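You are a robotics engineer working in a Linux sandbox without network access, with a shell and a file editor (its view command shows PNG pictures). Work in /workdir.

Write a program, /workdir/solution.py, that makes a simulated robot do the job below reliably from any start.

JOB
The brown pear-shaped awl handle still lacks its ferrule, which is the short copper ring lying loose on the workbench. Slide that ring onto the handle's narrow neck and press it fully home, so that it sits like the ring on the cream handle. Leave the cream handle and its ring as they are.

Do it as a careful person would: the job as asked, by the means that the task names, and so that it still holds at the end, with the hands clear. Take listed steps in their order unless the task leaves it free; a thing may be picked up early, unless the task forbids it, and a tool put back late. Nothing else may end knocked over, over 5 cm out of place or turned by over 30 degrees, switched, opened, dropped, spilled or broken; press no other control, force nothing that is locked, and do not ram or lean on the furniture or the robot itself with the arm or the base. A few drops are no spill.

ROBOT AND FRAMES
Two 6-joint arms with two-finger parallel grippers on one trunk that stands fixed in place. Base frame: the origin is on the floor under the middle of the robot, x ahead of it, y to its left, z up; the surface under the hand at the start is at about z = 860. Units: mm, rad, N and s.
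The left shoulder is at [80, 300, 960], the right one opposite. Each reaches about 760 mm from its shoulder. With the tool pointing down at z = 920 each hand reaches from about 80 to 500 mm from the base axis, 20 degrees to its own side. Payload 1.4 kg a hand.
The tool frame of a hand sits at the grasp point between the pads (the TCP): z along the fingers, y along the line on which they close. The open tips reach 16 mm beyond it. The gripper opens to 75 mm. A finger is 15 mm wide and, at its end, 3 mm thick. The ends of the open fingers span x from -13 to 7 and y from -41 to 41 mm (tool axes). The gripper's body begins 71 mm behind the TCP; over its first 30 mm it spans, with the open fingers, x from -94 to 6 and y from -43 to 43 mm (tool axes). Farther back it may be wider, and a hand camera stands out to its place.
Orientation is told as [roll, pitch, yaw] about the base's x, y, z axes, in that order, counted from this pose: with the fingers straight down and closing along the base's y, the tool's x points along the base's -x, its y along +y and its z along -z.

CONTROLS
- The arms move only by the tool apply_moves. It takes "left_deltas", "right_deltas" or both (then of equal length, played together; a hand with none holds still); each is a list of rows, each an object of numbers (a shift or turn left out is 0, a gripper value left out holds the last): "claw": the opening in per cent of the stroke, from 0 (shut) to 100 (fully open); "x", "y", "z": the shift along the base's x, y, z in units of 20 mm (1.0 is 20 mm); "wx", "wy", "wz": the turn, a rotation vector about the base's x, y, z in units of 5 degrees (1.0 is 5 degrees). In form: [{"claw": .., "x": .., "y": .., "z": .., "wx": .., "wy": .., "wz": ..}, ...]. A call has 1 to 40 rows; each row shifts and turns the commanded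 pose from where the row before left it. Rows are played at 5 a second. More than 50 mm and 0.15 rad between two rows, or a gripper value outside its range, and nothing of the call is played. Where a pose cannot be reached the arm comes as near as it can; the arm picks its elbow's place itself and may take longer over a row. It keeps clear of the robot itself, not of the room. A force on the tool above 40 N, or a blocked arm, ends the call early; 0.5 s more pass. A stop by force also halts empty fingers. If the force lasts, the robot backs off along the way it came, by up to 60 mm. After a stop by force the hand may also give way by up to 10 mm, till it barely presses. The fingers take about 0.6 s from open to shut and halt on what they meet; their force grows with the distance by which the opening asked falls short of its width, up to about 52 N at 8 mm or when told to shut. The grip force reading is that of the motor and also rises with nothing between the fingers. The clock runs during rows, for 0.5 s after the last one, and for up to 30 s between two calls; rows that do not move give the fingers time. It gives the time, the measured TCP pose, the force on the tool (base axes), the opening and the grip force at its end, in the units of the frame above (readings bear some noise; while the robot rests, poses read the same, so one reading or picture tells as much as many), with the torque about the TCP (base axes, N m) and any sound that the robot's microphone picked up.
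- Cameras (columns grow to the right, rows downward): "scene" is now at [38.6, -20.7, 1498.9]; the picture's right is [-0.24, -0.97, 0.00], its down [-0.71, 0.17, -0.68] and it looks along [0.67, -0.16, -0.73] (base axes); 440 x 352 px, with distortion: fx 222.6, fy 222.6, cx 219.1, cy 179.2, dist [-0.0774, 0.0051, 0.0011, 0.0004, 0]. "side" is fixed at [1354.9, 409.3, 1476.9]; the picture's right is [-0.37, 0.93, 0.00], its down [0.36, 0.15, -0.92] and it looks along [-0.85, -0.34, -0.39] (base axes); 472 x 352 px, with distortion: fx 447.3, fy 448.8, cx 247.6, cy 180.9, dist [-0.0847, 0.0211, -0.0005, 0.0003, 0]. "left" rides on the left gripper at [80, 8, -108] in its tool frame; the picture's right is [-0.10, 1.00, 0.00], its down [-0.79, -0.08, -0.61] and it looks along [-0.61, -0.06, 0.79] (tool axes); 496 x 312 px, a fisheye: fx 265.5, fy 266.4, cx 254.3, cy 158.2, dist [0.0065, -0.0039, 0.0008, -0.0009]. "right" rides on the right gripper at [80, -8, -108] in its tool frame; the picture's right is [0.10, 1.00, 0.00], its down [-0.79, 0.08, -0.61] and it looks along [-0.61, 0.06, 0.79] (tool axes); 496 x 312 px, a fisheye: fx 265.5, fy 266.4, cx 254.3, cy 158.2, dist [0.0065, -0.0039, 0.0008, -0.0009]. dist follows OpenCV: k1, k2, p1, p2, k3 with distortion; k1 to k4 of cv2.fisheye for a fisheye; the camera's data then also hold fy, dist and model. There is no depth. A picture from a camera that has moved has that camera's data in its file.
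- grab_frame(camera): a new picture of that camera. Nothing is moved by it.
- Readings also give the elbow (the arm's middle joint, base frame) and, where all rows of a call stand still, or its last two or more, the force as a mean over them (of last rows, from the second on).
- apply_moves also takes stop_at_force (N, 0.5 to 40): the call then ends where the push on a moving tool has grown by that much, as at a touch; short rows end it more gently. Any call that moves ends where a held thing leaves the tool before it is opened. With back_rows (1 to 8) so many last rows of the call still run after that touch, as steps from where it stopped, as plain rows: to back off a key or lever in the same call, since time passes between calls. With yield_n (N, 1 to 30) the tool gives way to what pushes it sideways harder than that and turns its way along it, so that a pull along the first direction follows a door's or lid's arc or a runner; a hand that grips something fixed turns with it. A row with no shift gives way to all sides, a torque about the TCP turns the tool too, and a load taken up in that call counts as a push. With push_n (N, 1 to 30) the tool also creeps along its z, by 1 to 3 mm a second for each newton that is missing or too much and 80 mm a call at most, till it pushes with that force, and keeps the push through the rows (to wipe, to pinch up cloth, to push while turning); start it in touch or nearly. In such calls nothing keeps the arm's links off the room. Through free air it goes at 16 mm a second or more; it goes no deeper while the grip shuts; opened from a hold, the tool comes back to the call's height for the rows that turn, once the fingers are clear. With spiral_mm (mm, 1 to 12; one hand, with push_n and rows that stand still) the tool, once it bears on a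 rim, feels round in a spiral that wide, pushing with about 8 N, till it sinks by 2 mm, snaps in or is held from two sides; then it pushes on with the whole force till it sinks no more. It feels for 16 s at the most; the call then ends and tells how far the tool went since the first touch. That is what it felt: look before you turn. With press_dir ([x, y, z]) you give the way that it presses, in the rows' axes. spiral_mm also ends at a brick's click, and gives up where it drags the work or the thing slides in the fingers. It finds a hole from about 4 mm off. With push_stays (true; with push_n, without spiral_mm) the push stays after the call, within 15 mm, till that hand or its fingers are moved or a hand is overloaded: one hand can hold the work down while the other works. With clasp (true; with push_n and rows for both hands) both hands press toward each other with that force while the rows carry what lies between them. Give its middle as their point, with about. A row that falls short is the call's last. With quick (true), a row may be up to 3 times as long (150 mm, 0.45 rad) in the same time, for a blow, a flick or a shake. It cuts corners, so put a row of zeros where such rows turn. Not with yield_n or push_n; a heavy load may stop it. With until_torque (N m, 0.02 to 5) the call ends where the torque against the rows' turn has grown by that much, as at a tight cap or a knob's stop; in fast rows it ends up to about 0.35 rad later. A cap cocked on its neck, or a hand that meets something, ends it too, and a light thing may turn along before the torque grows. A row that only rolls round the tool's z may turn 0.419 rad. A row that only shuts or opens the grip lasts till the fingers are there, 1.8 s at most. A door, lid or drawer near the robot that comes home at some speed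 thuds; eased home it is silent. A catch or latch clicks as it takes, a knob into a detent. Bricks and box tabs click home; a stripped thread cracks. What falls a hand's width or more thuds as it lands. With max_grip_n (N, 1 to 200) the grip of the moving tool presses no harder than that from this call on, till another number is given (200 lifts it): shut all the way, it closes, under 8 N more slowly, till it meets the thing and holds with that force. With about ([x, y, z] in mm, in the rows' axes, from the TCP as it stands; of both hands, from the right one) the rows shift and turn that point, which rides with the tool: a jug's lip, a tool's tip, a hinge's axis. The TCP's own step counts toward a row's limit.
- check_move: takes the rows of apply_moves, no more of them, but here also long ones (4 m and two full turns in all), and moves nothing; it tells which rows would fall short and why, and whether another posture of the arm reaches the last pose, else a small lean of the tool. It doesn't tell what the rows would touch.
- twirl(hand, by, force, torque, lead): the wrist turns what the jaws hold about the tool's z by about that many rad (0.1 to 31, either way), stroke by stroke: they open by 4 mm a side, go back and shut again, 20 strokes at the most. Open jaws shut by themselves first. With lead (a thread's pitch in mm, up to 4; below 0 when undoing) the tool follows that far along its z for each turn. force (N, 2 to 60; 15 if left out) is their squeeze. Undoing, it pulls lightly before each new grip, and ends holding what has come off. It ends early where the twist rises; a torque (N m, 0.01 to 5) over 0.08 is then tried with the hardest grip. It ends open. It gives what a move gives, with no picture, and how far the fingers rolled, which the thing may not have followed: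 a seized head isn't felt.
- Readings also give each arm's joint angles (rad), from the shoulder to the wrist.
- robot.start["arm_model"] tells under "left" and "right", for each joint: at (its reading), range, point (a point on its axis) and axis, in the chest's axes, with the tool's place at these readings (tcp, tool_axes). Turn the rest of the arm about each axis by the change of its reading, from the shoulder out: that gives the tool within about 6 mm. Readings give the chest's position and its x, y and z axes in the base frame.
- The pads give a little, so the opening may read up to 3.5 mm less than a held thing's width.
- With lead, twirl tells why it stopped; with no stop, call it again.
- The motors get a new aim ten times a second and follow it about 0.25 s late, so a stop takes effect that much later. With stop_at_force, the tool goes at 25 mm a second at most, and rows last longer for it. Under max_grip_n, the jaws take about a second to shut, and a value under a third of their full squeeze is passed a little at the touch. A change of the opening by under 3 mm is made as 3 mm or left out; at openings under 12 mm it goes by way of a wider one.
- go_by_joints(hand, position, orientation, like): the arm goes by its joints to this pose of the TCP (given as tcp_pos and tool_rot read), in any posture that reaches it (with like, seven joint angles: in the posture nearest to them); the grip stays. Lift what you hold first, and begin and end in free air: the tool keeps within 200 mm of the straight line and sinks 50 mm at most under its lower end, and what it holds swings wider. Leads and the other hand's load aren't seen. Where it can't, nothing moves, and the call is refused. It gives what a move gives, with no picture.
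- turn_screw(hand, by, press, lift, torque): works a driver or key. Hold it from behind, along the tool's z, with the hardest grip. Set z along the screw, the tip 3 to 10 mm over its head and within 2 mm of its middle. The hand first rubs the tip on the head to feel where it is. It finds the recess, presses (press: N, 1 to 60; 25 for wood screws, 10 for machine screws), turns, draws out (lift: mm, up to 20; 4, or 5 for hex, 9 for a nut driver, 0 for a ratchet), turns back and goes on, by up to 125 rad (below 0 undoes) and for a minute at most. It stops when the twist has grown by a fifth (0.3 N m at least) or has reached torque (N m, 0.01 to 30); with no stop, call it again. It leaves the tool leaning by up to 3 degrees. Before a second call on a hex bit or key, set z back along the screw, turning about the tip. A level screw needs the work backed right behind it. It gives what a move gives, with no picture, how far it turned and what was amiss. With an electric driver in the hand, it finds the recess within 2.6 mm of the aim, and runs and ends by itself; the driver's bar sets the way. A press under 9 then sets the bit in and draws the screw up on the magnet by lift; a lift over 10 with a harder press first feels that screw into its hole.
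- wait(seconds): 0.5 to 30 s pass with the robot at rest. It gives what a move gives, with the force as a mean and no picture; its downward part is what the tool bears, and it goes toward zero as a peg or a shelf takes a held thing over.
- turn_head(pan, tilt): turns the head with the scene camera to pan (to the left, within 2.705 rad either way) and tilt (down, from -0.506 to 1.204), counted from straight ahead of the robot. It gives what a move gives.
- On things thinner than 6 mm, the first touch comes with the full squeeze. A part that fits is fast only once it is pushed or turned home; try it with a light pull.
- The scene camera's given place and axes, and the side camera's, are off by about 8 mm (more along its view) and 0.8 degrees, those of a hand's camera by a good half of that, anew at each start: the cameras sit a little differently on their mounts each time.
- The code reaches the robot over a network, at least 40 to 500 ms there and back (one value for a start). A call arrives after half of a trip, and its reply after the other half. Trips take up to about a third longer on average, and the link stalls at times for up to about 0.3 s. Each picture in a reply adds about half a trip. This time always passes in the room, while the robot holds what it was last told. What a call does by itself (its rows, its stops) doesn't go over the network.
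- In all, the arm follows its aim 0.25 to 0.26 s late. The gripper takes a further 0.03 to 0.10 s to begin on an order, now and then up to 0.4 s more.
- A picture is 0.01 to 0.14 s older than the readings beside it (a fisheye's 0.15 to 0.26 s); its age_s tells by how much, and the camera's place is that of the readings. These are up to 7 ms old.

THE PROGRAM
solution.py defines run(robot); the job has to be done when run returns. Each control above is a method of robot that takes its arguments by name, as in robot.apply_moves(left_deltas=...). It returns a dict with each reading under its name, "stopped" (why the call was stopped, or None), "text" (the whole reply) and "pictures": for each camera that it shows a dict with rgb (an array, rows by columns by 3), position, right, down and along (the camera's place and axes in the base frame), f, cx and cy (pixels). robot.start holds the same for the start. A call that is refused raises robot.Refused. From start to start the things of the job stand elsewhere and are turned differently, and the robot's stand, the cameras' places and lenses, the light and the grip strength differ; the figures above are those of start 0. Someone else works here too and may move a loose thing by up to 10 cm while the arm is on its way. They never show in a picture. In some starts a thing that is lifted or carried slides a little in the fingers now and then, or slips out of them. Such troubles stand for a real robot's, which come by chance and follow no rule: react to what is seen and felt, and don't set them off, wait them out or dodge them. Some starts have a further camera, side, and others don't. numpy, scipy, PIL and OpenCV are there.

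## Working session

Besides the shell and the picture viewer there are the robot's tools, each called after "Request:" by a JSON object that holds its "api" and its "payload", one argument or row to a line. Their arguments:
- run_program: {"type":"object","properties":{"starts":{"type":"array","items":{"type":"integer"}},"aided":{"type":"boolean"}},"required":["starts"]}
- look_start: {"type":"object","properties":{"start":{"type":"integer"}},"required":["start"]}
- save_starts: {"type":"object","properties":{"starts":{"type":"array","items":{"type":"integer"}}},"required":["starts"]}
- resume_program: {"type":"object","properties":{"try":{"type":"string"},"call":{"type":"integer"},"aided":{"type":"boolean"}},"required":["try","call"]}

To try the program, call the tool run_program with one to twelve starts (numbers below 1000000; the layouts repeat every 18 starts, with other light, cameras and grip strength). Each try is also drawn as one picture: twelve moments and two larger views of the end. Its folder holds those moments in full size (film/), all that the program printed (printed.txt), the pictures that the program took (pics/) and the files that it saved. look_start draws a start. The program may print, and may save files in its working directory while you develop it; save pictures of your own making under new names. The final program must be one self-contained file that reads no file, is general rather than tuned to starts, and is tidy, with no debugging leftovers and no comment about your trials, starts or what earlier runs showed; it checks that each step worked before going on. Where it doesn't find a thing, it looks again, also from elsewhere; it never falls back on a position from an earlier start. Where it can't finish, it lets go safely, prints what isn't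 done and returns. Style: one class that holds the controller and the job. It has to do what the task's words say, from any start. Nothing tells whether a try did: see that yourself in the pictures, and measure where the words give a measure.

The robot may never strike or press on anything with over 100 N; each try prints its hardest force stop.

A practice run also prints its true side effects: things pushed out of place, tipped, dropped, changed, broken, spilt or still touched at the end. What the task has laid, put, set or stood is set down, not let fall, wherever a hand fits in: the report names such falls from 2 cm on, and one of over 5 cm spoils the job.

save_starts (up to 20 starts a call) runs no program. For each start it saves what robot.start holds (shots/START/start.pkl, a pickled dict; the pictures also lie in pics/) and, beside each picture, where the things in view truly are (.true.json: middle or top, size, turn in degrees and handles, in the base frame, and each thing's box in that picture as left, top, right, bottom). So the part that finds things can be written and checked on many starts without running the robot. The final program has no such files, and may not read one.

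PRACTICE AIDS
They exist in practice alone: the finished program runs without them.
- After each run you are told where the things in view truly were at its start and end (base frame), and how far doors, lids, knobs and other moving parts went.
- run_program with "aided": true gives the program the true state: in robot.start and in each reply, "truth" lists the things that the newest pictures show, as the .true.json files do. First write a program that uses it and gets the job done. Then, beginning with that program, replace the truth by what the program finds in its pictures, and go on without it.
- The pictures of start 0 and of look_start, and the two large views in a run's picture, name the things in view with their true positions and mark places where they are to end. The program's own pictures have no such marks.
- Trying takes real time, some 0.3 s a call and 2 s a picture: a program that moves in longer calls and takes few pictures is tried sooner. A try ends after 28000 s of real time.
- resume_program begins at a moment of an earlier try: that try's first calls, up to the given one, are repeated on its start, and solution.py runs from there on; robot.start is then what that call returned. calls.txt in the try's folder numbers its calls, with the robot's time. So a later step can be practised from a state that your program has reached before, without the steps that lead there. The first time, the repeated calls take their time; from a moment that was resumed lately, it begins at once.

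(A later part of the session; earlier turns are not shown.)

```bash
cd /workdir && cat part_vision.py
```

```text
"""Slide the loose copper ring onto the neck of the walnut awl handle and press it home.

Lengths are in mm, forces in N. A part's pose is the middle of its foot and its axis. The arms
read their poses some degrees wrong, so each part is measured by the camera of the hand that goes
for it, again and again on the way.
"""
from functools import partial

import cv2
import numpy as np
from scipy.interpolate import CubicSpline
from scipy.ndimage import gaussian_filter1d
from scipy.spatial.transform import Rotation as Rot

UP = np.array([0.0, 0.0, 1.0])
BENCH_Z = 860.0

# The parts: the handle's radius over its height, its neck with the pilot hole, and the ring.
PROFILE = CubicSpline(
    [0, 2, 5, 9, 14, 19, 25, 31, 37, 43, 49, 55, 60, 63.5, 66],
    [11.5, 14.4, 16.6, 18.1, 19.15, 19.3, 18.8, 17.35, 15.2, 12.5, 10.55, 9.8, 10.5, 10.7, 10.35],
    bc_type="natural")
WAIST_Z, SHOULDER_Z, TOP_Z = 56.0, 66.0, 80.0
NECK_R, PILOT_R = 6.25, 1.5
RING_R, BORE_R, RING_H = 7.95, 6.3, 14.0

# The edges of a finger that its hand's camera sees, in tool axes from the pad: ends, points on each.
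FINGER_EDGES = [((6.45, 20.7, -44.6), (6.45, 7.9, -13.6), 30), ((6.45, 7.35, -11.6), (6.45, 3.15, 12.4), 24),
                ((-47.9, 2.1, -33.6), (-23.1, 0.5, -5.6), 19), ((-22, 0.45, -4.4), (-8.2, 0, 10.4), 11),
                ((4.6, 0.4, 17.1), (4.6, 1.4, 17.1), 3)]


# ---------------------------------------------------------------- geometry and cameras

def unit(v):
    return v / (np.linalg.norm(v, axis=-1, keepdims=True) + 1e-12)


def turn(vector):
    return Rot.from_rotvec(vector).as_matrix()


def turn_between(start, end):
    return Rot.from_matrix(end @ start.T).as_rotvec()


def moved(camera, rotation, shift):
    """A camera's place and axes after a turn and a shift."""
    axes = {key: rotation @ camera[key] for key in ("right", "down", "along")}
    return dict(axes, position=rotation @ camera["position"] + shift)


def project(pic, points):
    """Pixels of points in a hand camera's fisheye picture."""
    d = points - pic["position"]
    x, y, k = d @ pic["right"], d @ pic["down"], pic["dist"]
    r = np.hypot(x, y) + 1e-9
    t = np.arctan2(r, d @ pic["along"])
    s = t * t
    gain = t * (1 + s * (k[0] + s * (k[1] + s * (k[2] + s * k[3])))) / r
    return np.stack([pic["cx"] + pic["f"] * x * gain, pic["cy"] + pic["fy"] * y * gain], -1)


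def rays(pic, pixels):
    lens = np.array([[pic["f"], 0, pic["cx"]], [0, pic["fy"], pic["cy"]], [0, 0, 1]])
    flat = cv2.fisheye.undistortPoints(pixels.reshape(-1, 1, 2).astype(float), lens, pic["dist"])
    flat = flat.reshape(pixels.shape)
    return unit(flat[..., :1] * pic["right"] + flat[..., 1:] * pic["down"] + pic["along"])


def sample(image, pixels):
    """The image's values at any array of pixels."""
    count = pixels.size // 2
    grid = np.resize(pixels.astype(np.float32), (count // 1000 + 1, 1000, 2))
    values = cv2.remap(image, grid, None, cv2.INTER_LINEAR, borderMode=cv2.BORDER_REPLICATE)
    return values.reshape(-1, *image.shape[2:])[:count].reshape(pixels.shape[:-1] + image.shape[2:])


def hidden(pic, points):
    """Whether points are masked or outside the picture."""
    return sample(pic["mask"], project(pic, points)) > 0.5


def cover(pic, points):
    """Mask what the hull of the points hides."""
    hull = cv2.convexHull(np.round(project(pic, points)).astype(np.int32))
    cv2.fillConvexPoly(pic["mask"], hull, 1.0)
    cv2.polylines(pic["mask"], [hull], True, 1.0, 4)


def hue(rgb):
    """Yellowness of a warm colour: high on walnut, low on the red bench."""
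    return np.clip((rgb[..., 1] - rgb[..., 2]) / (np.abs(rgb[..., 0] - rgb[..., 2]) + 10), 0, 0.7)


def cone(pic, point, degrees, step, scales):
    """Places around the line of sight to a point."""
    sight = point - pic["position"]
    side = unit(np.cross(sight, UP))
    above = unit(np.cross(side, sight))
    half = np.linalg.norm(sight) * np.radians(degrees)
    a, b = (g.reshape(-1, 1) for g in np.meshgrid(*[np.arange(-half, half, step)] * 2))
    return np.vstack([pic["position"] + (sight + a * side + b * above) * s for s in scales])


def level(pic, height, step):
    """Places at a height that the picture shows within an arm's length and a half."""
    rows, columns = pic["mask"].shape
    pixels = np.stack(np.meshgrid(np.arange(6, columns - 6, step), np.arange(6, rows - 6, step)), -1)
    sight = rays(pic, pixels.reshape(-1, 2))
    distance = (height - pic["position"][2]) / np.minimum(sight[:, 2], -1e-3)
    return (pic["position"] + sight * distance[:, None])[(distance > 0) & (distance < 750)]


def level_with(pic, point, other, up):
    """The place on the line of sight to a point that is as high as another."""
    sight = point - pic["position"]
    return point + sight * ((other - point) @ up) / (sight @ up)


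def peaks(places, scores, count, gap):
    """The best places with their scores, no two within the gap."""
    found, scores = [], scores.copy()
    while len(found) < count and len(scores) and np.isfinite(scores.max()):
        best = scores.argmax()
        found.append((places[best], scores[best]))
        scores[np.linalg.norm(places - places[best], axis=1) < gap] = -np.inf
    return found


def axes_seen(pic, point, axis):
    """The point's distance from the camera along and across an axis, and two ways across it."""
    sight = point - pic["position"]
    across = sight - (sight @ axis) * axis
    return sight @ axis, np.linalg.norm(across), unit(across), np.cross(axis, unit(across))


# ---------------------------------------------------------------- fitting outlines to edges

def slopes(pic, points, normals, moves):
    """Pixel shifts of outline points along their normals for each of some unit moves."""
    pixels = project(pic, points)
    return np.stack([np.sum((project(pic, points + 0.1 * m) - pixels) * normals, 1) * 10 for m in moves], 1)


def strips(pic, pixels, normals, width):
    """Colours across an outline, in half pixels."""
    across = pixels[:, None] + np.arange(-width - 4, width + 4.01, 0.5)[:, None] * normals[:, None]
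    along = (normals[:, ::-1] * [1, -1])[:, None]
    return sum(sample(pic["image"], across + k * along) for k in (-1, 0, 1)) / 3


def derivative(values, blur):
    return gaussian_filter1d(values, 2 * blur, 1, order=1) * 5 * blur


def on_strips(strength, offsets):
    """Each strip's strength at an offset in pixels from its middle."""
    last = strength.shape[1] - 1
    at = np.clip(last / 2 + 2 * offsets, 0, last - 1e-3)
    index, strip = at.astype(int), np.arange(len(strength))
    return strength[strip, index] * (1 + index - at) + strength[strip, index + 1] * (at - index)


def best_move(strength, slope, width, weight, drift):
    """The move that lays an outline on the strongest edges, held back by a weighted prior."""
    random = np.random.default_rng(0)
    shape = np.linalg.cholesky(np.linalg.inv(slope.T @ slope / len(slope) + np.diag((weight * width / 2) ** 2)))
    best = np.zeros(len(weight))
    for k in range(7):
        moves = best + 0.45 * width / 2 ** k * random.normal(size=(1500 if k < 2 else 400, len(best))) @ shape.T
        moves[0] = best
        value = on_strips(strength, moves @ slope.T).sum(1) - 0.15 * np.sum(((drift + moves) * weight) ** 2, 1)
        best = moves[value.argmax()]
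    return best


def edge_offsets(edge):
    """Where each strip's nearest strong edge lies, in pixels from its middle, and a weight for it."""
    offsets = (np.arange(edge.shape[1]) - edge.shape[1] // 2) / 2
    peak = np.zeros(edge.shape, bool)
    peak[:, 1:-1] = (edge[:, 1:-1] >= edge[:, :-2]) & (edge[:, 1:-1] >= edge[:, 2:])
    index = np.clip((peak * edge * np.exp(-offsets ** 2 / 4.5)).argmax(1), 1, edge.shape[1] - 2)
    before, top, after = (edge[np.arange(len(edge)), index + k] for k in (-1, 0, 1))
    fraction = np.clip((after - before) / np.maximum(2 * top - before - after, 1e-6), -2, 2) / 4
    return offsets[index] + fraction, top / (top + 0.2)


def nearest_move(edge, slope, weight, drift):
    """The move that lays an outline on the nearest edges, held back by a weighted prior."""
    offsets, trust = edge_offsets(edge)
    move = np.zeros(len(weight))
    for _ in range(5):
        pull = slope.T * 4 * trust ** 2 / (1 + ((offsets - slope @ move) / 0.35) ** 2)
        move = np.linalg.solve(pull @ slope + np.diag(weight ** 2), pull @ offsets - weight ** 2 * drift)
    return move


# ---------------------------------------------------------------- the fingers

def finger_outline(opening):
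    """Points on the fingers' silhouette and the way along it at each, in tool axes."""
    lines = [(np.linspace(start, end, count) + [0, opening / 2, 0]) * [1, side, 1]
             for start, end, count in FINGER_EDGES for side in (1, -1)]
    return np.vstack(lines), unit(np.vstack([np.gradient(line, axis=0) for line in lines]))


def fit_mount(pics, openings):
    """The camera's true place and axes on the gripper, from pictures of the fingers at some
    openings. The pictures' cameras are told in tool axes."""
    camera, drift = moved(pics[0], np.eye(3), 0), np.zeros(6)
    weight = np.repeat([0.25, 2.2], 3)
    for width, blur in [(16, 2.0), (5, 1.0)] + 4 * [(2, 0.8)]:
        edge, slope = [], []
        for pic, opening in zip(pics, openings):
            pic, (points, tangents) = {**pic, **camera}, finger_outline(opening)
            pixels = project(pic, points)
            normals = unit(project(pic, points + 0.1 * tangents) - pixels)[:, ::-1] * [1, -1]
            change = derivative(strips(pic, pixels, normals, width), blur) / 100
            edge.append(np.sqrt(change.mean(-1) ** 2 + 3 * (change[..., 0] - change[..., 2]) ** 2))
            swings = [np.radians(np.cross(hinge, points - pic["position"])) for hinge in np.eye(3)]
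            slope.append(-slopes(pic, points, normals, [*np.eye(3), *swings]))
        edge, slope = np.vstack(edge), np.vstack(slope)
        if width > 2:
            move = np.r_[best_move(edge / (edge + 0.3), slope[:, :3], width, np.zeros(3), 0), 0, 0, 0]
        else:
            move = nearest_move(edge, slope, weight, drift)
        swing = turn(np.radians(move[3:]))
        camera, drift = moved(camera, swing, move[:3] + camera["position"] - swing @ camera["position"]), drift + move
    return camera


# ---------------------------------------------------------------- the handle

def handle_score(pic, feet, axis):
    """How well a handle standing at each of the feet explains the picture's hues."""
    hues = hue(cv2.GaussianBlur(pic["image"], (0, 0), 1))

    def at(points):
        return sample(hues, project(pic, points))

    sight = unit(feet + 40 * axis - pic["position"])
    side = unit(np.cross(sight, axis))
    below = np.cross(sight, side)
    heights = np.linspace(8, 63, 9)[:, None]
    middles, radii = feet[:, None] + heights * axis, PROFILE(heights)
    inside = at(middles)
    steps = [np.minimum(at(middles + s * (radii - 3.5)), inside) - at(middles + s * (radii + 4.5))
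             for s in (side[:, None], -side[:, None])]
    for angle in (-0.7, 0, 0.7):
        way, belly = np.cos(angle) * below + np.sin(angle) * side, feet + 17 * axis
        steps.append((at(belly + 14 * way) - at(belly + 24 * way))[:, None])
    steps = np.clip(np.hstack(steps), -0.05, 0.12)
    return steps.mean(1) - 0.35 * steps.std(1) - 0.4 * inside.std(1)


def brownness(pic, foot, axis):
    """How red and dark a handle is beside the grey gripper: above zero for walnut, below for maple."""
    third = pic["mask"].shape[1] // 3
    grey = np.median(pic["image"][4:-4, third:-third][pic["mask"][4:-4, third:-third] > 0.5], 0)
    body = np.median(sample(pic["image"], project(pic, foot + np.linspace(14, 46, 7)[:, None] * axis)), 0)
    return np.log((body + 5) / (grey + 5)) @ [1, -1.2, 0]


def mottle(pic, foot, axis):
    """How much the hue varies within a handle's outline: little on the handle, much on clutter."""
    side, z = axes_seen(pic, foot, axis)[3], np.linspace(10, 62, 14)[:, None, None]
    points = (foot + z * axis + np.linspace(-0.7, 0.7, 5)[:, None] * PROFILE(z) * side).reshape(-1, 3)
    hues = hue(sample(cv2.GaussianBlur(pic["image"], (0, 0), 0.8), project(pic, points[~hidden(pic, points)])))
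    return np.ptp(np.percentile(hues, [20, 80])) if len(hues) else 1.0


def wears_ring(pic, foot, axis):
    """Whether a handle's neck is clad in copper, which is redder and darker than the wood."""
    away, side = axes_seen(pic, foot, axis)[2:]
    neck = [foot + z * axis + y * side - 7 * away for z in (70, 72, 74, 76) for y in (-3.5, 0, 3.5)]
    body = [foot + z * axis - 10 * away for z in range(25, 56, 5)]
    neck, body = (np.median(sample(pic["image"], project(pic, np.array(part))), 0) for part in (neck, body))
    return np.log((neck + 5) / (body + 5)) @ [1, -2, 0] > 0.85


def handle_outline(pic, foot, axis, neck):
    """Evenly spread points of the handle's silhouette, and their outward normals in the picture."""
    along, across, away, side = axes_seen(pic, foot, axis)
    body = np.r_[np.arange(0, 12, 0.15), np.arange(12, SHOULDER_Z, 0.5)]
    stub = np.arange(SHOULDER_Z + 0.5, TOP_Z, 0.5)
    z, radius, flare = np.r_[body, stub], np.r_[PROFILE(body), 0 * stub + neck], np.r_[PROFILE(body, 1), 0 * stub]
    cosine = (flare * (along + z) - radius) / across
    z, radius, flare, cosine = (v[np.abs(cosine) < 1, None] for v in (z, radius, flare, cosine))
    points, normals = [], []
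    for sign in (1, -1):
        out = cosine * away + sign * np.sqrt(1 - cosine ** 2) * side
        points.append(foot + z * axis + radius * out)
        normals.append(unit(out - flare * axis))
    angle = (np.arange(48)[:, None] + 0.5) * np.pi / 24
    out = np.cos(angle) * away + np.sin(angle) * side
    for z, radius in ((0, PROFILE(0)), (SHOULDER_Z, PROFILE(SHOULDER_Z)), (TOP_Z, neck)):
        points.append(foot + z * axis + radius * out)
        normal = unit(np.cross(np.cross(axis, out), points[-1] - pic["position"]))
        normals.append(normal * np.sign(np.sum(normal * out, 1, keepdims=True)))
    points, normals = np.vstack(points), np.vstack(normals)

    beside = points + 0.3 * normals
    lines = beside[:, None] + np.arange(-24, 25)[:, None] * unit(beside - pic["position"])[:, None] - foot
    z = lines @ axis
    solid = np.where(z > SHOULDER_Z, neck, PROFILE(np.clip(z, 0, SHOULDER_Z))) * (z > 0) * (z < TOP_Z)
    free = (np.sum(lines ** 2, -1) - z ** 2 >= solid ** 2).all(1) & ~hidden(pic, points)
    pixels, keep = project(pic, points), []
    for k in range(len(points)):
        if free[k]:
            keep.append(k)
            free &= np.sum((pixels - pixels[k]) ** 2, 1) > 2.5 ** 2
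    points, normals, pixels = points[keep], normals[keep], pixels[keep]
    tangents = project(pic, points + 0.1 * np.cross(normals, unit(points - pic["position"]))) - pixels
    flat = unit(tangents)[:, ::-1] * [1, -1]
    return points, flat * np.sign(np.sum(flat * (project(pic, points + 0.1 * normals) - pixels), 1, keepdims=True))


def outline_score(pic, feet, axis, neck):
    """How much more edge there is on the outline than just within it, for a handle at each of the feet."""
    middle = feet.mean(0)
    points, normals = handle_outline(pic, middle, axis, neck)
    if len(points) < 20:
        return np.full(len(feet), -np.inf)
    logs = np.log(cv2.GaussianBlur(pic["image"], (0, 0), 1) + 10)
    down, right = np.gradient(np.dstack([5 * logs.mean(-1), 12 * np.diff(logs)]), axis=(0, 1))
    tensor = np.stack([right * right, 2 * right * down, down * down], -1).sum(2).astype(np.float32)
    pixels, (x, y) = project(pic, points + (feet - middle)[:, None]), normals.T
    on, within = (np.sqrt(np.abs(np.sum(sample(tensor, at) * np.stack([x * x, x * y, y * y], 1), -1)))
                  for at in (pixels, pixels - 4 * normals))
    return np.mean(on / (on + 0.3) - within / (within + 0.3), 1)


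def fit_handle(pic, foot, up, neck, doubt, rough=True):
    """Lay the handle's outline on the picture's edges, first by search, a wide one for a rough
    guess, and then by least squares. Its lean along the view shows poorly, so that is held to up
    within doubt (degrees). Gives foot, axis and quality."""
    expected, axis = foot + 40 * up, up
    weight = np.array([0.1, 0.1, 0.1, 0.25, 1 / doubt])
    for width, blur in ([(8, 1.5), (4, 1.0)] if rough else [(2.5, 0.8)]) + 4 * [(2, 0.8)]:
        points, normals = handle_outline(pic, foot, axis, neck)
        if len(points) < 20:
            return foot, axis, 0.0
        colours = strips(pic, project(pic, points), normals, width)
        change = derivative(colours, blur) / (gaussian_filter1d(colours, 4 * blur + 4, 1) + 10)
        edge = np.sqrt(change.mean(-1) ** 2 + 6 * np.sum(np.diff(change) ** 2, -1))
        strength = edge / (edge + 0.3)
        middle = foot + 40 * axis
        hinges = np.array(axes_seen(pic, middle, axis)[2:])
        slope = slopes(pic, points, normals, [*np.eye(3), *(np.radians(np.cross(h, points - middle)) for h in hinges)])
        drift = np.r_[middle - expected, hinges @ np.degrees(np.cross(up, axis))]
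        if width > 2:
            fall = rough * np.maximum(-derivative(hue(colours), blur), 0)
            move = best_move(strength + 0.7 * fall / (fall + 0.1), slope, width, weight, drift)
        else:
            move = nearest_move(edge, slope, weight, drift)
        axis = turn(np.radians(move[3:] @ hinges)) @ axis
        foot = middle + move[:3] - 40 * axis
    on, inside, outside = (on_strips(strength, slope @ move + d).mean() for d in (0, -2.5, 2.5))
    return foot, axis, on - (inside + outside) / 2


# ---------------------------------------------------------------- the ring

def ring_score(pic, tops, axis):
    """How much brighter the rim is than the bore, for a ring with its top at each place; less
    where the wall below is not a darker red."""
    logs = np.log(cv2.GaussianBlur(pic["image"], (0, 0), 0.6) + 10)
    light = logs @ np.float32([0.6, 0.3, 0.1])
    angle = np.arange(12) * np.pi / 6
    around = np.stack([np.cos(angle), np.sin(angle), 0 * angle], 1) @ turn(np.cross(axis, UP))
    bore = sample(light, project(pic, tops[:, None] + np.vstack([3.6 * around[::2], np.zeros(3)])))
    rim = sample(light, project(pic, tops[:, None] + 7.6 * around))
    near = unit(np.cross(axis, np.cross(axis, tops - pic["position"])))
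    wall = sample(logs, project(pic, tops + RING_R * near - 8 * axis))
    doubts = np.maximum(0.7 - wall[:, 0] + wall[:, 1], 0) + np.maximum(0.2 - rim.mean(1) + wall @ [0.6, 0.3, 0.1], 0)
    return np.sort(rim)[:, :8].mean(1) - np.sort(bore)[:, 2:].mean(1) - doubts


def ring_layers(sight, eye, axis, recess):
    """Shares of background, bore, rim and shaded wall in each ray from an eye (told from the
    ring's foot), and each ray's distance from the ring's axis. With a recess, the neck's end
    with its pilot hole lies that deep in the bore."""
    def within(distance, radius):
        return np.clip(0.5 - (distance - radius) / (1.5 * np.hypot(*np.gradient(distance)) + 1e-6), 0, 1)

    height = eye @ axis
    away = unit(height * axis - eye)
    x, y, z = sight @ away, sight @ np.cross(axis, away), sight @ axis
    flat = np.hypot(x, y)
    side, ahead, fall = -(eye @ away) * y / flat, -(eye @ away) * x / flat, np.minimum(z / flat, -1e-3)

    def beyond(z):
        return np.clip((z - height) / fall - ahead, -60, 60)

    at_top = np.hypot(side, beyond(RING_H))
    nearest = np.hypot(side, np.clip(0, beyond(RING_H), beyond(0)))
    top, bore = within(at_top, RING_R), within(at_top, BORE_R)
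    rim, wall = top - bore, np.maximum(within(nearest, RING_R) - top, 0)
    across = np.clip(side / RING_R, -1, 1)
    rise = np.clip((height + fall * (ahead - RING_R * np.sqrt(1 - across ** 2))) / RING_H, 0, 1) ** 2
    layers = [1 - top - wall, bore, bore * across, bore * across ** 2, rim, rim * across, rim * beyond(RING_H) / RING_R]
    for knot in np.linspace(-1, 1, 7):
        band = wall * np.maximum(0, 1 - 3 * np.abs(across - knot))
        layers += [band * rise, band * (1 - rise)]
    if recess is not None:
        at_end = np.hypot(side, beyond(RING_H - recess))
        layers += [np.minimum(within(at_end, BORE_R), bore), within(at_end, PILOT_R)]
    return np.stack(layers, -1).astype(np.float32), nearest


def fit_ring(pic, foot, axis, recess=None, doubt=(50.0, 4.0), rounds=9):
    """Match a drawn and blurred ring to the picture, its distance and lean held within doubt
    (mm, degrees). Gives foot, axis, quality and recess."""
    middle = foot + RING_H / 2 * axis
    distance = np.linalg.norm(middle - pic["position"])
    scale, centre = pic["f"] / distance, project(pic, middle)
    half = int(10.6 * scale + 4)
    size, corner = 2 * half + 1, np.round(centre) - half
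    pixels = corner + np.stack(np.meshgrid(*[np.arange(size)] * 2), -1).reshape(-1, 2)
    colours = sample(pic["image"], pixels)
    sight = rays(pic, corner + np.stack(np.meshgrid(*[np.arange(2 * size) / 2 - 0.25] * 2), -1)).astype(np.float32)
    a, b = ((pixels - centre) / half).T
    smooth = np.stack([1 + 0 * a, a, b, a * a, a * b, b * b], 1)
    hinges = np.array(axes_seen(pic, middle, axis)[2:])
    view = unit(middle - pic["position"])
    ways = np.array([hinges[1], np.cross(view, hinges[1]), view])

    def pose(x):
        tilted = turn(np.radians(x[3:5] @ hinges)) @ axis
        return middle + x[:3] @ ways - RING_H / 2 * tilted, tilted

    def drawn(x):
        place, tilted = pose(x)
        layers, nearest = ring_layers(sight, pic["position"] - place, tilted, None if recess is None else x[6])
        layers = cv2.GaussianBlur(layers, (0, 0), 2 * max(x[5], 0.2))
        layers = layers.reshape(size, 2, size, 2, -1).mean((1, 3)).reshape(size * size, -1)
        return np.hstack([layers[:, :1] * smooth, layers[:, 1:]]), nearest[::2, ::2].ravel()

    def misfit(basis):
        basis, wanted = basis * weight[:, None], colours * weight[:, None]
        return basis @ np.linalg.solve(basis.T @ basis + 0.01 * np.eye(basis.shape[1]), basis.T @ wanted) - wanted

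    def residuals(x, noise):
        return np.r_[misfit(drawn(x)[0]).ravel() / noise, x[2] / doubt[0], x[3:5] / doubt[1], (x[5] - 0.9) / 0.5]

    x = np.array([0, 0, 0, 0, 0, 0.9] + ([] if recess is None else [recess]))
    probes = np.array([0.05, 0.05, 0.01 * distance, 0.5, 0.5, 0.025, 0.05])[:len(x)]
    limits = np.array([1, 1, 0.06 * distance, 4, 4, 0.3, 0.6])[:len(x)]
    weight = window = np.clip((RING_R + 1 - drawn(x)[1]) * scale + 3, 0, 1) * (1 - sample(pic["mask"], pixels))
    if np.sum(window > 0.5) < 40:
        return foot, axis, 0.0, recess
    for k in range(rounds):
        if k in (2, 4):
            error = np.linalg.norm(misfit(drawn(x)[0]), axis=1) / np.maximum(weight, 1e-3)
            weight = window / np.hypot(1, error / (2.5 * np.median(error[window > 0.5]) + 1e-3))
        noise = np.sqrt(3 * np.sum(misfit(drawn(x)[0]) ** 2) / np.sum(weight ** 2)) + 1e-3
        now = residuals(x, noise)
        slope = np.stack([(residuals(x + d, noise) - now) / d.sum() for d in np.diag(probes)], 1)
        step = -np.linalg.solve(slope.T @ slope + 1e-6 * np.eye(len(x)), slope.T @ now)
        x = x + step / max(1, np.max(np.abs(step) / limits))
    quality = 1 - np.sum(misfit(drawn(x)[0]) ** 2) / (np.sum(misfit(smooth) ** 2) + 1e-3)
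    return *pose(x), quality, None if recess is None else x[6]


def fit_rim(pic, rim, up):
    """The middle of the rim of the ring on the neck, near a guess, and how deep the neck's end
    lies below it. None if the picture does not show it."""
    fits = [fit_ring(pic, rim + (rise - RING_H) * up, up, 1.0, (2.0, 2.0), 7) for rise in (-2.4, -0.8, 0.8, 2.4)]
    foot, axis, quality, recess = max(fits, key=lambda fit: fit[2])
    return (foot + RING_H * axis, recess) if quality > 0.72 else None
```

```bash
cd /workdir && cat part_dev.py build.py exp30.py exp37.py; sed -n 40,140p runs/041_start314/log.txt | cut -c1-200
```

```text
import pickle, traceback
np.set_printoptions(suppress=True, precision=1, linewidth=220)


class Dev(FerruleJob):
    REPEAT = 0
    SPY = False

    def __init__(self, robot):
        super().__init__(robot)
        self.out, self.D, self.T, self.tag, self.n = open("log.txt", "w"), [], {}, "", 0
        self.stats = []
        self.upd(robot.start)
        grab, moves = robot.grab_frame, robot.apply_moves

        class Proxy:
            start, Refused = robot.start, robot.Refused

            def grab_frame(_, **k):
                r = grab(**k); self.n += 1; self.upd(r); return r

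            def apply_moves(_, **k):
                r = moves(**k); self.n += 1
                odd = [l for l in r["text"].split("\n") if "sound" in l or "heard" in l]
                if r["stopped"]: self.stats.append("STOP(%s@%d)" % (self.tag, self.n))
                if r["stopped"] or odd: self.log("STOP", r["stopped"], odd, {k: v for k, v in r.items() if "heard" in k or "sound" in k})
                return r
        self.robot = Proxy()
        for name in ("locate_handle", "fetch_ring", "fetch_handle", "put_ring_on", "press_home", "return_handle", "take_ring", "take_handle", "carry_handle", "search", "lay_ring_down"):
            self.wrap(name)

    def wrap(self, name):
        f = getattr(self, name)

        def g(*a, **k):
            self.log("==", name); old, self.tag = self.tag, name
            r = f(*a, **k)
            self.tag = old; self.log("== end", name, r, "t", self.reading["t"])
            return r
        setattr(self, name, g)

    def upd(self, r):
        for t in r.get("truth", []):
            if t["name"] == "walnut awl handle": self.T.update(handle=np.array(t["centre"]), htilt=t["tilt"])
            if t["name"] == "copper ferrule" and t["centre"][0] < 790: self.T.update(ring=np.array(t["centre"]), rtilt=t["tilt"])

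    def log(self, *a):
        print(self.n, *[round(float(x), 2) if isinstance(x, (float, np.floating)) else x for x in a], file=self.out, flush=True)

    def note(self, what, *a):
        T = self.T if len(self.T) == 4 else None
        if what == "righted": self.stats.append("%d/%d:%d" % (a[1], a[2], a[0][2]))
        if what == "trouble" and a[0]: self.stats.append(a[0])
        if what in ("ring", "handle"):
            if self.D: self.D[-1].setdefault("fits", []).append((what, *a[:3]))
            a = (a[0], np.degrees(a[1][:2]), *a[2:])
            if T: a = (*a, "true", T[what], T[what[0] + "tilt"])
        if what in ("ring?", "handle?") and T: a = (*a, "off", a[0] - T[what[:-1]] + [0, 0, 7 if what == "ring?" else 40])
        if what == "held": a = (a[0], np.degrees(np.arctan2(-a[1][0], -a[1][2])), a[2])
        if what in ("at", "dragged", "eased", "pushed", "righted", "deeper", "over", "recess") and T: a = (*a, "true", self.bearings(self.fitter, T["handle"]) @ (T["ring"] - T["handle"] - [0, 0, 47]), T["handle"], T["htilt"], T["rtilt"])
        if what == "carried": a = (*a, self.opening(self.helper), self.pose(self.helper)[0], *((T["handle"], T["htilt"]) if T else ()))
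        if what == "felt": self.stats.append("F%.0f" % a[0][0])
        if what == "gripped": self.stats.append("G")
        if what == "recess": self.stats.append("r%.1f" % a[0])
        if what == "landed": self.stats.append("L?" if a[0] is None else "L%.1f,%.1f" % tuple(a[0]))
        if what == "landed" and T: a = (*a, T["htilt"], T["rtilt"])
        if what in ("ring?", "handle?") and a[-3 if T else -1] < -1.5: return
        self.log(what, *a)

    def look(self, hand):
        pic = super().look(hand)
        keep = {k: v for k, v in pic.items() if k not in ("image", "mask")}
        self.D.append(dict(tag=self.tag + str(self.n), cam=hand, pic=keep, mask=pic["mask"] > .5, T=dict(self.T), pose=self.pose(hand), width=self.opening(hand), n=self.n, held=self.held))
        return pic

    def move(self, hand, position, rotation=None, *a, **k):
        p0 = self.pose(hand)[0]
        ok = super().move(hand, position, rotation, *a, **k)
        B = self.bearings(hand, p0)
        self.log("   mv", hand, B @ (position - p0), "err", B @ (self.pose(hand)[0] - position), "" if rotation is None else np.degrees(B @ turn_between(rotation, self.pose(hand)[1])), "r %d z %d w %.1f" % (self.radius(hand, position), position[2], self.opening(hand)))
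        return ok

    def guarded(self, job):
        try:
            job(self)
        except Exception:
            self.log(traceback.format_exc()); print(traceback.format_exc()[-400:])
        print(*self.stats)
        pickle.dump(self.D, open("data.pkl", "wb"))
import sys,re
vision,job=open('part_vision.py').read(),open('part_job.py').read()
if len(sys.argv)>1:
    text=vision+job+open('part_dev.py').read()+open(sys.argv[1]).read()
else:
    text=vision.rstrip('\n')+'\n\n'+re.sub(r'(?m)^ *self\.note\(.*\n','',job)+'\n\ndef run(robot):\n    FerruleJob(robot).run()\n'
open('solution.py','w').write(text)
compile(text,'solution.py','exec')
print(len(text.split('\n')),'lines')


def run(robot):
    s = Dev(robot); s.guarded(Dev.run)


class Left(Dev):
    def strain(self, fitter, helper, ring):
        s = super().strain(fitter, helper, ring)
        return s - 1000 * (fitter == "left" and self.handle[0] > 660)


def run(robot):
    s = Left(robot); s.guarded(Dev.run)
24 miss [ 33.6  -0.9 -35.1]
25    mv left [ 21.2  -0.8 -22.8] err [1.3 1.9 3.7] [ 0.  -0.8  0.3] r 601 z 894 w 37.8
26 ring [574.6 -72.9 850.9] [-1.2  0.9] 0.97 0.5 true [552. -57. 867.] 0
26 size 10.19
26 kept [566.8 -66.5 854.6] [-0.3 -0.1]
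26 miss [ 11.2  -0.2 -15. ]
27    mv left [ 10.9  -0.1 -15.2] err [-1.7  0.3 -1.6] [-0.   0.4  0.1] r 613 z 882 w 37.8
28 ring [576.5 -73.9 851.9] [-0.6 -0.7] 0.96 0.44 true [552. -57. 867.] 0
28 size 12.13
28 kept [567.3 -66.3 855.5] [ 0.1 -1.9]
28 miss [ 2.  -0.   2.5]
29    mv left [ 0.  0. -9.] err [ 0.8 -0.1  5.6] [-0.  -0.3 -0. ] r 611 z 872 w 37.8
29 lowered -3.4 -3.4
30 ring [575.  -73.2 853.1] [0.1 0.7] 0.94 0.47 true [552. -57. 867.] 0
30 ring [544.5 -54.6 862.8] [ 7.6 -0.4] 0.93 0.04 true [552. -57. 867.] 0
30 size 10.28
30 felt [-23.    0.9   6.1] [549.3 -52.3 862. ]
31    mv left [-16.9   0.9   4.7] err [0.1 0.5 0.7] [0.1 0.1 0.1] r 595 z 882 w 37.8
32 ring [552.5 -54.5 862.3] [ 0.8 -2. ] 0.94 0.59 true [552. -57. 867.] 0
32 size 3.8
32 kept [549.8 -52.3 863.6] [ 0.5 -1.9]
32 miss [ 0.5 -0.3  0.9]
33    mv left [ 0.  0. -9.] err [-0.3  0.   4. ] [ 0.1 -0.   0.1] r 595 z 874 w 37.8
33 lowered -5.0 -5.0
34    mv left [ 0.3 -0.  -9. ] err [-0.2  0.1  8.7] [-0.1 -0.1  0. ] r 595 z 869 w 37.8
34 lowered -0.3 -5.3
35 ring [547.1 -50.3 863.1] [ 0.9 -1.4] 0.95 0.53 true [552. -57. 867.] 0
35 ring [588.  -77.6 853.9] [-2.3 -5.9] 0.67 0.05 true [552. -57. 867.] 0
35 ring [529.2 -28.7 872.8] [-6.2 13.8] 0.74 0.05 true [552. -57. 867.] 0
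35 size -3.07
35 felt [ 2.1 -0.2 -2.2] [551.4 -53.6 861.4]
36    mv left [ 2.7 -0.5  3.9] err [-0.5 -0.5 -0.8] [-0.  0. -0.] r 598 z 881 w 37.8
37 ring [576.9 -77.3 850. ] [0.1 0.4] 0.95 0.46 true [552. -57. 867.] 0
37 ring [541.3 -39.1 867.6] [3.8 2.5] 0.82 0.04 true [552. -57. 867.] 0
37 size 36.17
37 kept [550.9 -54.9 862.1] [ 0.  -1.1]
37 miss [ 0.7 -0.8  1.6]
38    mv left [ 0.8 -0.8  1.6] err [2.  0.4 2.6] [-0.1 -0.4  0. ] r 598 z 882 w 37.8
39 ring [578.5 -79.3 849.3] [-0.2  0.3] 0.96 0.58 true [552. -57. 867.] 0
39 size 38.68
39 kept [550.6 -55.6 862.6] [ 0.3 -1.2]
39 miss [-1.8 -1.2 -2.1]
40    mv left [-1.8 -1.1 -2.1] err [-1.2  0.6 -3.7] [-0.   0.3  0.2] r 598 z 883 w 37.8
41 ring [542.1 -48.8 866.1] [ 0.9 -1.7] 0.94 0.53 true [552. -57. 867.] 0
41 ring [534.1 -36.5 878.6] [ 3.3 -1. ] 0.71 0.05 true [552. -57. 867.] 0
41 ring [537.7 -37.1 869.3] [3.9 1. ] 0.81 0.05 true [552. -57. 867.] 0
41 size -11.25
41 kept [550.5 -55.5 862.5] [ 0.5 -1.6]
41 miss [ 1.1 -0.5  3.6]
42    mv left [ 1.2 -0.6  3.6] err [0.3 0.6 0.7] [-0.1 -0.1  0.2] r 598 z 883 w 37.8
43 ring [575.8 -77.1 849.9] [-0.1  0.4] 0.97 0.71 true [552. -57. 867.] 0
43 size 35.18
43 kept [550.3 -55.4 862.1] [ 0.7 -1.7]
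43 miss [-0.4 -0.7 -1.1]
45    mv left [ 0.4 -0.3 20. ] err [ 0.2  0.6 -0.6]  r 598 z 904 w 15.0
45 == end take_ring True t 58.2
45 == end fetch_ring None t 58.2
45 == fetch_handle
46    mv left [ 0.2 -1.1  0.2] err [ 0.7  0.7 -1.7] [ 0.1  0.3 -0. ] r 598 z 903 w 15.0
46 == take_handle
47    mv right [ 117.5  221.3 -102.8] err [-47.  -97.3  45.7] [-3.6 15.9 -9.7] r 562 z 976 w 75.0
48 handle [688.2  -5.1 850.6] [2.6 2.3] 0.32 true [675. -12. 900.] 0
48 miss [ 225.    65.7 -101.4]
49    mv right [ 94.6  77.7 -54.5] err [-94.2 -81.1  51.1] [  1.3  16.8 -10.1] r 585 z 967 w 75.0
50 handle [691.7  -2.4 847.4] [6.4 4.5] 0.33 true [675. -12. 900.] 0
50 miss [240.5  71.  -82.6]
51    mv right [102.5  84.7 -53.3] err [-72.  -91.9  38.4] [  1.7  12.3 -11.2] r 594 z 965 w 75.0
52 handle [684.5  -5.7 853.3] [7.  5.5] 0.42 true [675. -12. 900.] 0
52 miss [202.9  83.7 -62.1]
53    mv right [ 64.8  93.6 -30.8] err [-76.  -90.3  38.2] [  3.1  12.2 -12.4] r 589 z 972 w 75.0
54 handle [684.8  -7.5 852.6] [6.8 5.2] 0.38 true [675. -12. 900.] 0
54 miss [213.4  77.2 -70.1]
55    mv right [ 75.8  87.7 -39.3] err [-79.3 -85.3  35.3] [  3.4  12.1 -12.3] r 587 z 971 w 75.0
56 handle [684.   -7.7 853. ] [6.9 5.1] 0.37 true [675. -12. 900.] 0
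56 miss [215.1  73.9 -65.7]
57    mv right [ 78.9  84.6 -34.9] err [-83.1 -83.4  34.9] [  3.5  12.2 -12.6] r 587 z 972 w 75.0
58 handle [683.2  -7.9 853.4] [7. 5.] 0.36 true [675. -12. 900.] 0
58 miss [218.2  72.1 -64.9]
59    mv right [ 82.5  83.1 -34.5] err [-91.2 -61.4  -2.3] [ 0.9 17.5 -9.9] r 586 z 972 w 75.0
60 handle [681.5  -8.6 855.8] [6.2 4.1] 0.25 true [675. -12. 900.] 0
60 miss [214.8  47.3 -30.8]
61    mv right [89.9 55.8  2.8] err [-92.2 -54.7  -0.2] [ 1.4 17.  -9.9] r 582 z 973 w 75.0
62 handle [681.3  -8.6 855.7] [5.6 3.6] 0.24 true [675. -12. 900.] 0
62 miss [216.   45.6 -36.3]
63    mv right [91.1 54.  -0.5] err [-92.9 -53.1  -0.7] [  1.   16.4 -10.4] r 581 z 972 w 75.0
64 handle [687.3  -6.  854.1] [5.6 3.8] 0.24 true [675. -12. 900.] 0
64 miss [224.4  44.9 -35.2]
65    mv right [99.6 53.8 -1. ] err [-104.   -53.8   -7.1] [  1.   17.9 -10.8] r 587 z 970 w 75.0
66 handle [673.2 -12.  861.6] [5.7 3. ] 0.24 true [675. -12. 900.] 0
66 miss [211.5  43.2 -22.5]
67    mv right [88.7 51.4 14.7] err [-94.9 -48.9  -4.3] [  0.5  16.2 -10.1] r 572 z 978 w 75.0
68 handle [680.8  -8.9 856.5] [4.8 2.7] 0.25 true [675. -12. 900.] 0
68 miss [225.7  40.3 -40. ]
69    mv right [102.4  48.9  -0.7] err [-102.9  -44.8   -4.8] [  0.5  16.5 -10.1] r 579 z 973 w 75.0
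70 handle [695.7  -1.3 850.1] [5.3 2.3] 0.23 true [675. -12. 900.] 0
70 miss [243.3  35.1 -38.3]
71    mv right [-7.1  0.7  7. ] err [-67.9 -26.8   0.7]  r 467 z 975 w 75.0
71 == end take_handle None t 88.6
71 == search
72    mv right [-5.5 -0.  13.8] err [-47.1 -29.1   2.4]  r 394 z 990 w 75.0
73    mv right [44.3 73.4 87.6] err [-34.9 -31.6  -0.6] [-3.   5.2 -6.2] r 400 z 1080 w 75.0
```

```bash
cd /workdir && sed -n 140,270p runs/041_start314/log.txt | grep -v "handle?" | cut -c1-170; grep -n "^47 \|^48 \|^49 " runs/041_start314/calls.txt | cut -c1-400
```

```text
73    mv right [44.3 73.4 87.6] err [-34.9 -31.6  -0.6] [-3.   5.2 -6.2] r 400 z 1080 w 75.0
75    mv right [  23.5 -111.1    0.6] err [-23.9 -20.9  -0.7] [-0.7  3.9 -4.5] r 400 z 1080 w 75.0
76 == end search (array([680.6, -13. , 848.3]), 'right') t 94.7
76 == take_handle
77    mv right [ 127.1  248.6 -122.1] err [-41.4 -74.9  28.1] [-2.8 13.1 -8.5] r 568 z 957 w 75.0
78 handle [682.7  -6.8 855.5] [0.9 0.1] 0.33 true [675. -12. 900.] 0
78 miss [195.6  52.  -71.1]
79    mv right [ 69.8  59.8 -20.9] err [-77.9 -62.8  31.7] [ 1.9 14.4 -9.6] r 573 z 964 w 75.0
80 handle [685.   -6.7 854.7] [1.5 0.9] 0.34 true [675. -12. 900.] 0
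80 miss [208.3  54.6 -78.9]
81    mv right [ 80.5  63.8 -32.5] err [-81.7 -60.9  30.8] [ 2.4 14.5 -9.7] r 576 z 963 w 75.0
82 handle [683.8  -7.2 854.3] [2.4 1.4] 0.32 true [675. -12. 900.] 0
82 miss [210.3  51.9 -73.8]
83    mv right [ 81.8  60.6 -31.3] err [-85.4 -55.9  30.8] [ 2.4 13.8 -9.6] r 576 z 963 w 75.0
84 handle [683.1  -7.4 855.7] [3.7 1.8] 0.28 true [675. -12. 900.] 0
84 miss [215.4  46.3 -67. ]
85    mv right [ 87.5  54.9 -27.1] err [-90.8 -55.2  28.2] [ 2.5 14.  -9.9] r 577 z 966 w 75.0
86 handle [683.4  -7.4 854.9] [3.6 2.5] 0.23 true [675. -12. 900.] 0
86 miss [219.5  48.  -67.3]
87    mv right [ 91.4  56.6 -28.6] err [-72.6 -59.3  73.5] [  3.    4.8 -10.2] r 578 z 966 w 75.0
88 handle [681.   -8.4 858.2] [3.7 1.5] 0.2 true [675. -12. 900.] 0
88 miss [ 200.9   50.1 -112.1]
89    mv right [ 69.3  57.6 -70.8] err [-63.5 -69.5  59.4] [  2.3   4.  -10.9] r 575 z 969 w 75.0
90 handle [684.3  -6.4 854.8] [3.6 2.4] 0.38 true [675. -12. 900.] 0
90 miss [ 200.3   65.4 -102.5]
91    mv right [ 65.9  73.5 -62.4] err [-67.1 -74.4  61.2] [  2.7   4.2 -11.1] r 579 z 966 w 75.0
92 handle [687.1  -7.1 854.9] [3.8 2.6] 0.36 true [675. -12. 900.] 0
92 miss [204.4  65.2 -99.7]
93    mv right [ 69.9  73.6 -60.5] err [-56.2 -72.8  84.6] [  3.   -1.7 -10.1] r 582 z 966 w 75.0
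94 handle [687.1  -7.1 854.9] [3.8 2.6] 0.0 true [675. -12. 900.] 0
95    mv right [-9.1  0.3  4. ] err [-39.3 -69.9  44.4]  r 512 z 1055 w 75.0
95 == end take_handle None t 117.2
95 == lay_ring_down
96    mv left [-25.  122.1   0.4] err [-0.   1.7 -1.6] [-0.1  0.3 -0.1] r 587 z 903 w 14.7
97    mv left [ 0.  0. -9.] err [-0.4 -0.7 -1.4] [ 0.1 -0.   0.1] r 587 z 893 w 14.7
97 lowered -10.4 -10.4
98    mv left [ 0.4  0.7 -9. ] err [ 0.1 -0.5 -1. ] [0.  0.1 0. ] r 587 z 882 w 14.7
98 lowered -10.0 -20.4
99    mv left [-0.1  0.5 -9. ] err [ 4.4 -0.4  8.3] [ 0.1 -1.1  0.1] r 587 z 872 w 14.7
99 lowered -0.7 -21.1
100    mv left [0. 0. 1.] err [ 1.4 -0.6  3.8]  r 591 z 882 w 14.7
102    mv left [-59.9  -1.1  80.1] err [ 0.3 -0.5 -3.2]  r 533 z 965 w 37.8
102 == end lay_ring_down None t 130.0
103    mv left [-11.    0.   27.4] err [ 0.7  1.1 -0.9]  r 522 z 990 w 37.8
104    mv left [-149.6  142.7   90.9] err [ 2.8  2.2 -5.8] [-0.3  0.7  0.2] r 400 z 1080 w 74.9
104 == search
105    mv right [-88.6  92.2 -19.8] err [-19.2 -70.9  35.2] [-4.2 -1.7 -7.6] r 400 z 1080 w 75.0
106 == end search (array([672.2, -17.6, 858.2]), 'right') t 137.3
106 == take_handle
107    mv right [ 179.9  115.7 -139.9] err [-17.7 -49.3  22.2] [ 0.3 -0.2 -6. ] r 562 z 975 w 75.0
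108 handle [682.7  -6.3 856.6] [3.  1.7] 0.35 true [675. -12. 900.] 0
108 miss [165.   49.8 -75.1]
109    mv right [ 40.6  53.7 -24. ] err [-15.4 -23.7  11.6] [ 0.5  0.3 -3.4] r 580 z 973 w 75.0
110 handle [680.8  -7.8 858.3] [5.1 2.3] 0.28 true [675. -12. 900.] 0
110 miss [138.4  20.9 -57.9]
111    mv right [ 83.9  24.2 -46. ] err [ -8.7 -15.3  10.6] [ 0.3 -0.7 -2.6] r 647 z 939 w 75.0
112 handle [673.6  -9.5 862.4] [6.8 3.2] 0.22 true [675. -12. 900.] 0
112 miss [ 53.4  16.5 -25.8]
113    mv right [ 31.1  17.3 -21.8] err [ -6.8 -12.3   6.7] [ 0.3 -0.3 -2.2] r 669 z 927 w 75.0
114 handle [676.   -7.5 860.6] [4.6 1.8] 0.22 true [675. -12. 900.] 0
114 miss [ 30.   12.8 -15.3]
115    mv right [ 17.5  13.2 -12.7] err [ -4.5 -10.1   6.1] [-0.  -0.4 -1.8] r 680 z 921 w 75.0
116 handle [674.5  -8.1 862.6] [ 0.5 -0.3] 0.24 true [675. -12. 900.] 0
116 miss [12.2 10.  -8.8]
117    mv right [11.4 10.2 -9.6] err [-3.1 -8.4  4.1] [-0.2 -0.5 -1.7] r 687 z 918 w 75.0
118 handle [674.9  -7.7 862.5] [-0.8 -1. ] 0.27 true [675. -12. 900.] 0
118 miss [ 2.3  8.4 -4.1]
119    mv right [-37.7   7.8  17. ] err [-2.3 -6.3 -1.4] [-0.2  0.3 -1.5] r 646 z 939 w 75.0
120 handle [677.7  -7.4 861.5] [5.2 1.9] 0.22 true [675. -12. 900.] 0
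120 miss [ 47.4   5.4 -17.7]
121    mv right [ 30.1   5.7 -12.2] err [-1.9 -5.1  1.5] [-0.1  0.  -1.3] r 674 z 925 w 75.0
122 handle [675.1  -7.9 862.3] [-1.3 -1. ] 0.24 true [675. -12. 900.] 0
122 miss [13.8  5.7 -8.7]
123    mv right [13.5  5.9 -9.1] err [-0.6 -5.6  1.5] [-0.2 -0.3 -1.3] r 685 z 918 w 75.0
124 handle [675.4  -7.7 862.3] [-1.4 -0.9] 0.27 true [675. -12. 900.] 0
124 miss [-0.1  5.7 -1.6]
125    mv right [-0.2  5.7 -1.5] err [-0.7 -4.7  0.8] [-0.1  0.  -1.2] r 684 z 918 w 75.0
126 handle [675.5  -8.2 862.6] [-1.2 -0.8] 0.25 true [675. -12. 900.] 0
126 miss [-0.1  4.4 -0.5]
127    mv right [-0.1  4.4 -0.5] err [-0.4 -4.3 -1.9] [-0.1  0.1 -1.1] r 684 z 918 w 75.0
128 handle [676.   -8.3 863.9] [-1.2 -0.5] 0.26 true [675. -12. 900.] 0
128 miss [0.4 4.2 3.2]
129    mv right [0.4 4.2 3.2] err [-0.7 -4.8 -1.6] [-0.1  0.3 -1.5] r 684 z 919 w 75.0
130 handle [675.5  -8.2 863.3] [-1.3 -0.7] 0.26 true [675. -12. 900.] 0
130 miss [0.1 5.1 1. ]
131    mv right [-88.    1.6  47.4] err [-0.6 -4.8 -1.3]  r 595 z 965 w 75.0
131 == end take_handle None t 165.4
131 == lay_ring_down
131 == end lay_ring_down None t 165.4
131 == search
132    mv right [-10.2   0.   25.6] err [ 0.4 -3.5 -0.1]  r 584 z 990 w 75.0
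133    mv right [-185.1   -9.4   90.1] err [ 0.9 -4.3 -1.1] [-0.4  0.2 -0.7] r 400 z 1080 w 75.0
134 == end search (array([686. , -12.2, 850.7]), 'right') t 169.5
134 == take_handle
135    mv right [ 171.8   23.8 -119.4] err [-2.4 -1.9  0.6] [ 0.2  0.4 -0.6] r 573 z 959 w 75.0
136 handle [675.8 -10.3 861.6] [-1.8 -0.6] 0.26 true [675. -12. 900.] 0
136 miss [109.4   7.2 -46.2]
137    mv right [ 71.8   7.9 -25.2] err [ 0.9 -1.9  2.3] [ 0.1 -0.4 -0.3] r 642 z 934 w 75.0
138 handle [679.   -6.8 859.8] [3.3 0.9] 0.22 true [675. -12. 900.] 0
138 miss [ 44.9   3.1 -21.2]
139    mv right [ 28.4   3.3 -14.2] err [ 0.4 -1.2  1.9] [-0.  -0.2 -0.2] r 672 z 923 w 75.0
140 handle [675.1  -7.9 862.5] [-0.4 -0.5] 0.22 true [675. -12. 900.] 0
140 miss [11.6  1.8 -6.4]
141    mv right [11.6  1.8 -6.4] err [-0.5 -2.   0.3] [-0.1 -0.4 -0.2] r 684 z 918 w 75.0
142 handle [676.   -7.7 862.3] [-1.5 -0.8] 0.26 true [675. -12. 900.] 0
142 miss [ 0.9  1.8 -0.5]
143 gripped 19.4
143 == end take_handle (array([676. ,  -7.7, 862.3]), array([-0., -0.,  1.])) t 180.8
143 == carry_handle
144    mv right [ 0.  0. 10.] err [-1.2 -1.8 -6.7] [-0.1  0.7 -0.3] r 683 z 930 w 19.4
145 handle [674.3 -11.3 866.2] [ 0.9 -0.6] 0.28 true [675. -14. 902.] 1
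47:47 61.9 s apply_moves
48:48 62.0 s grab_frame
49:49 64.0 s apply_moves
```

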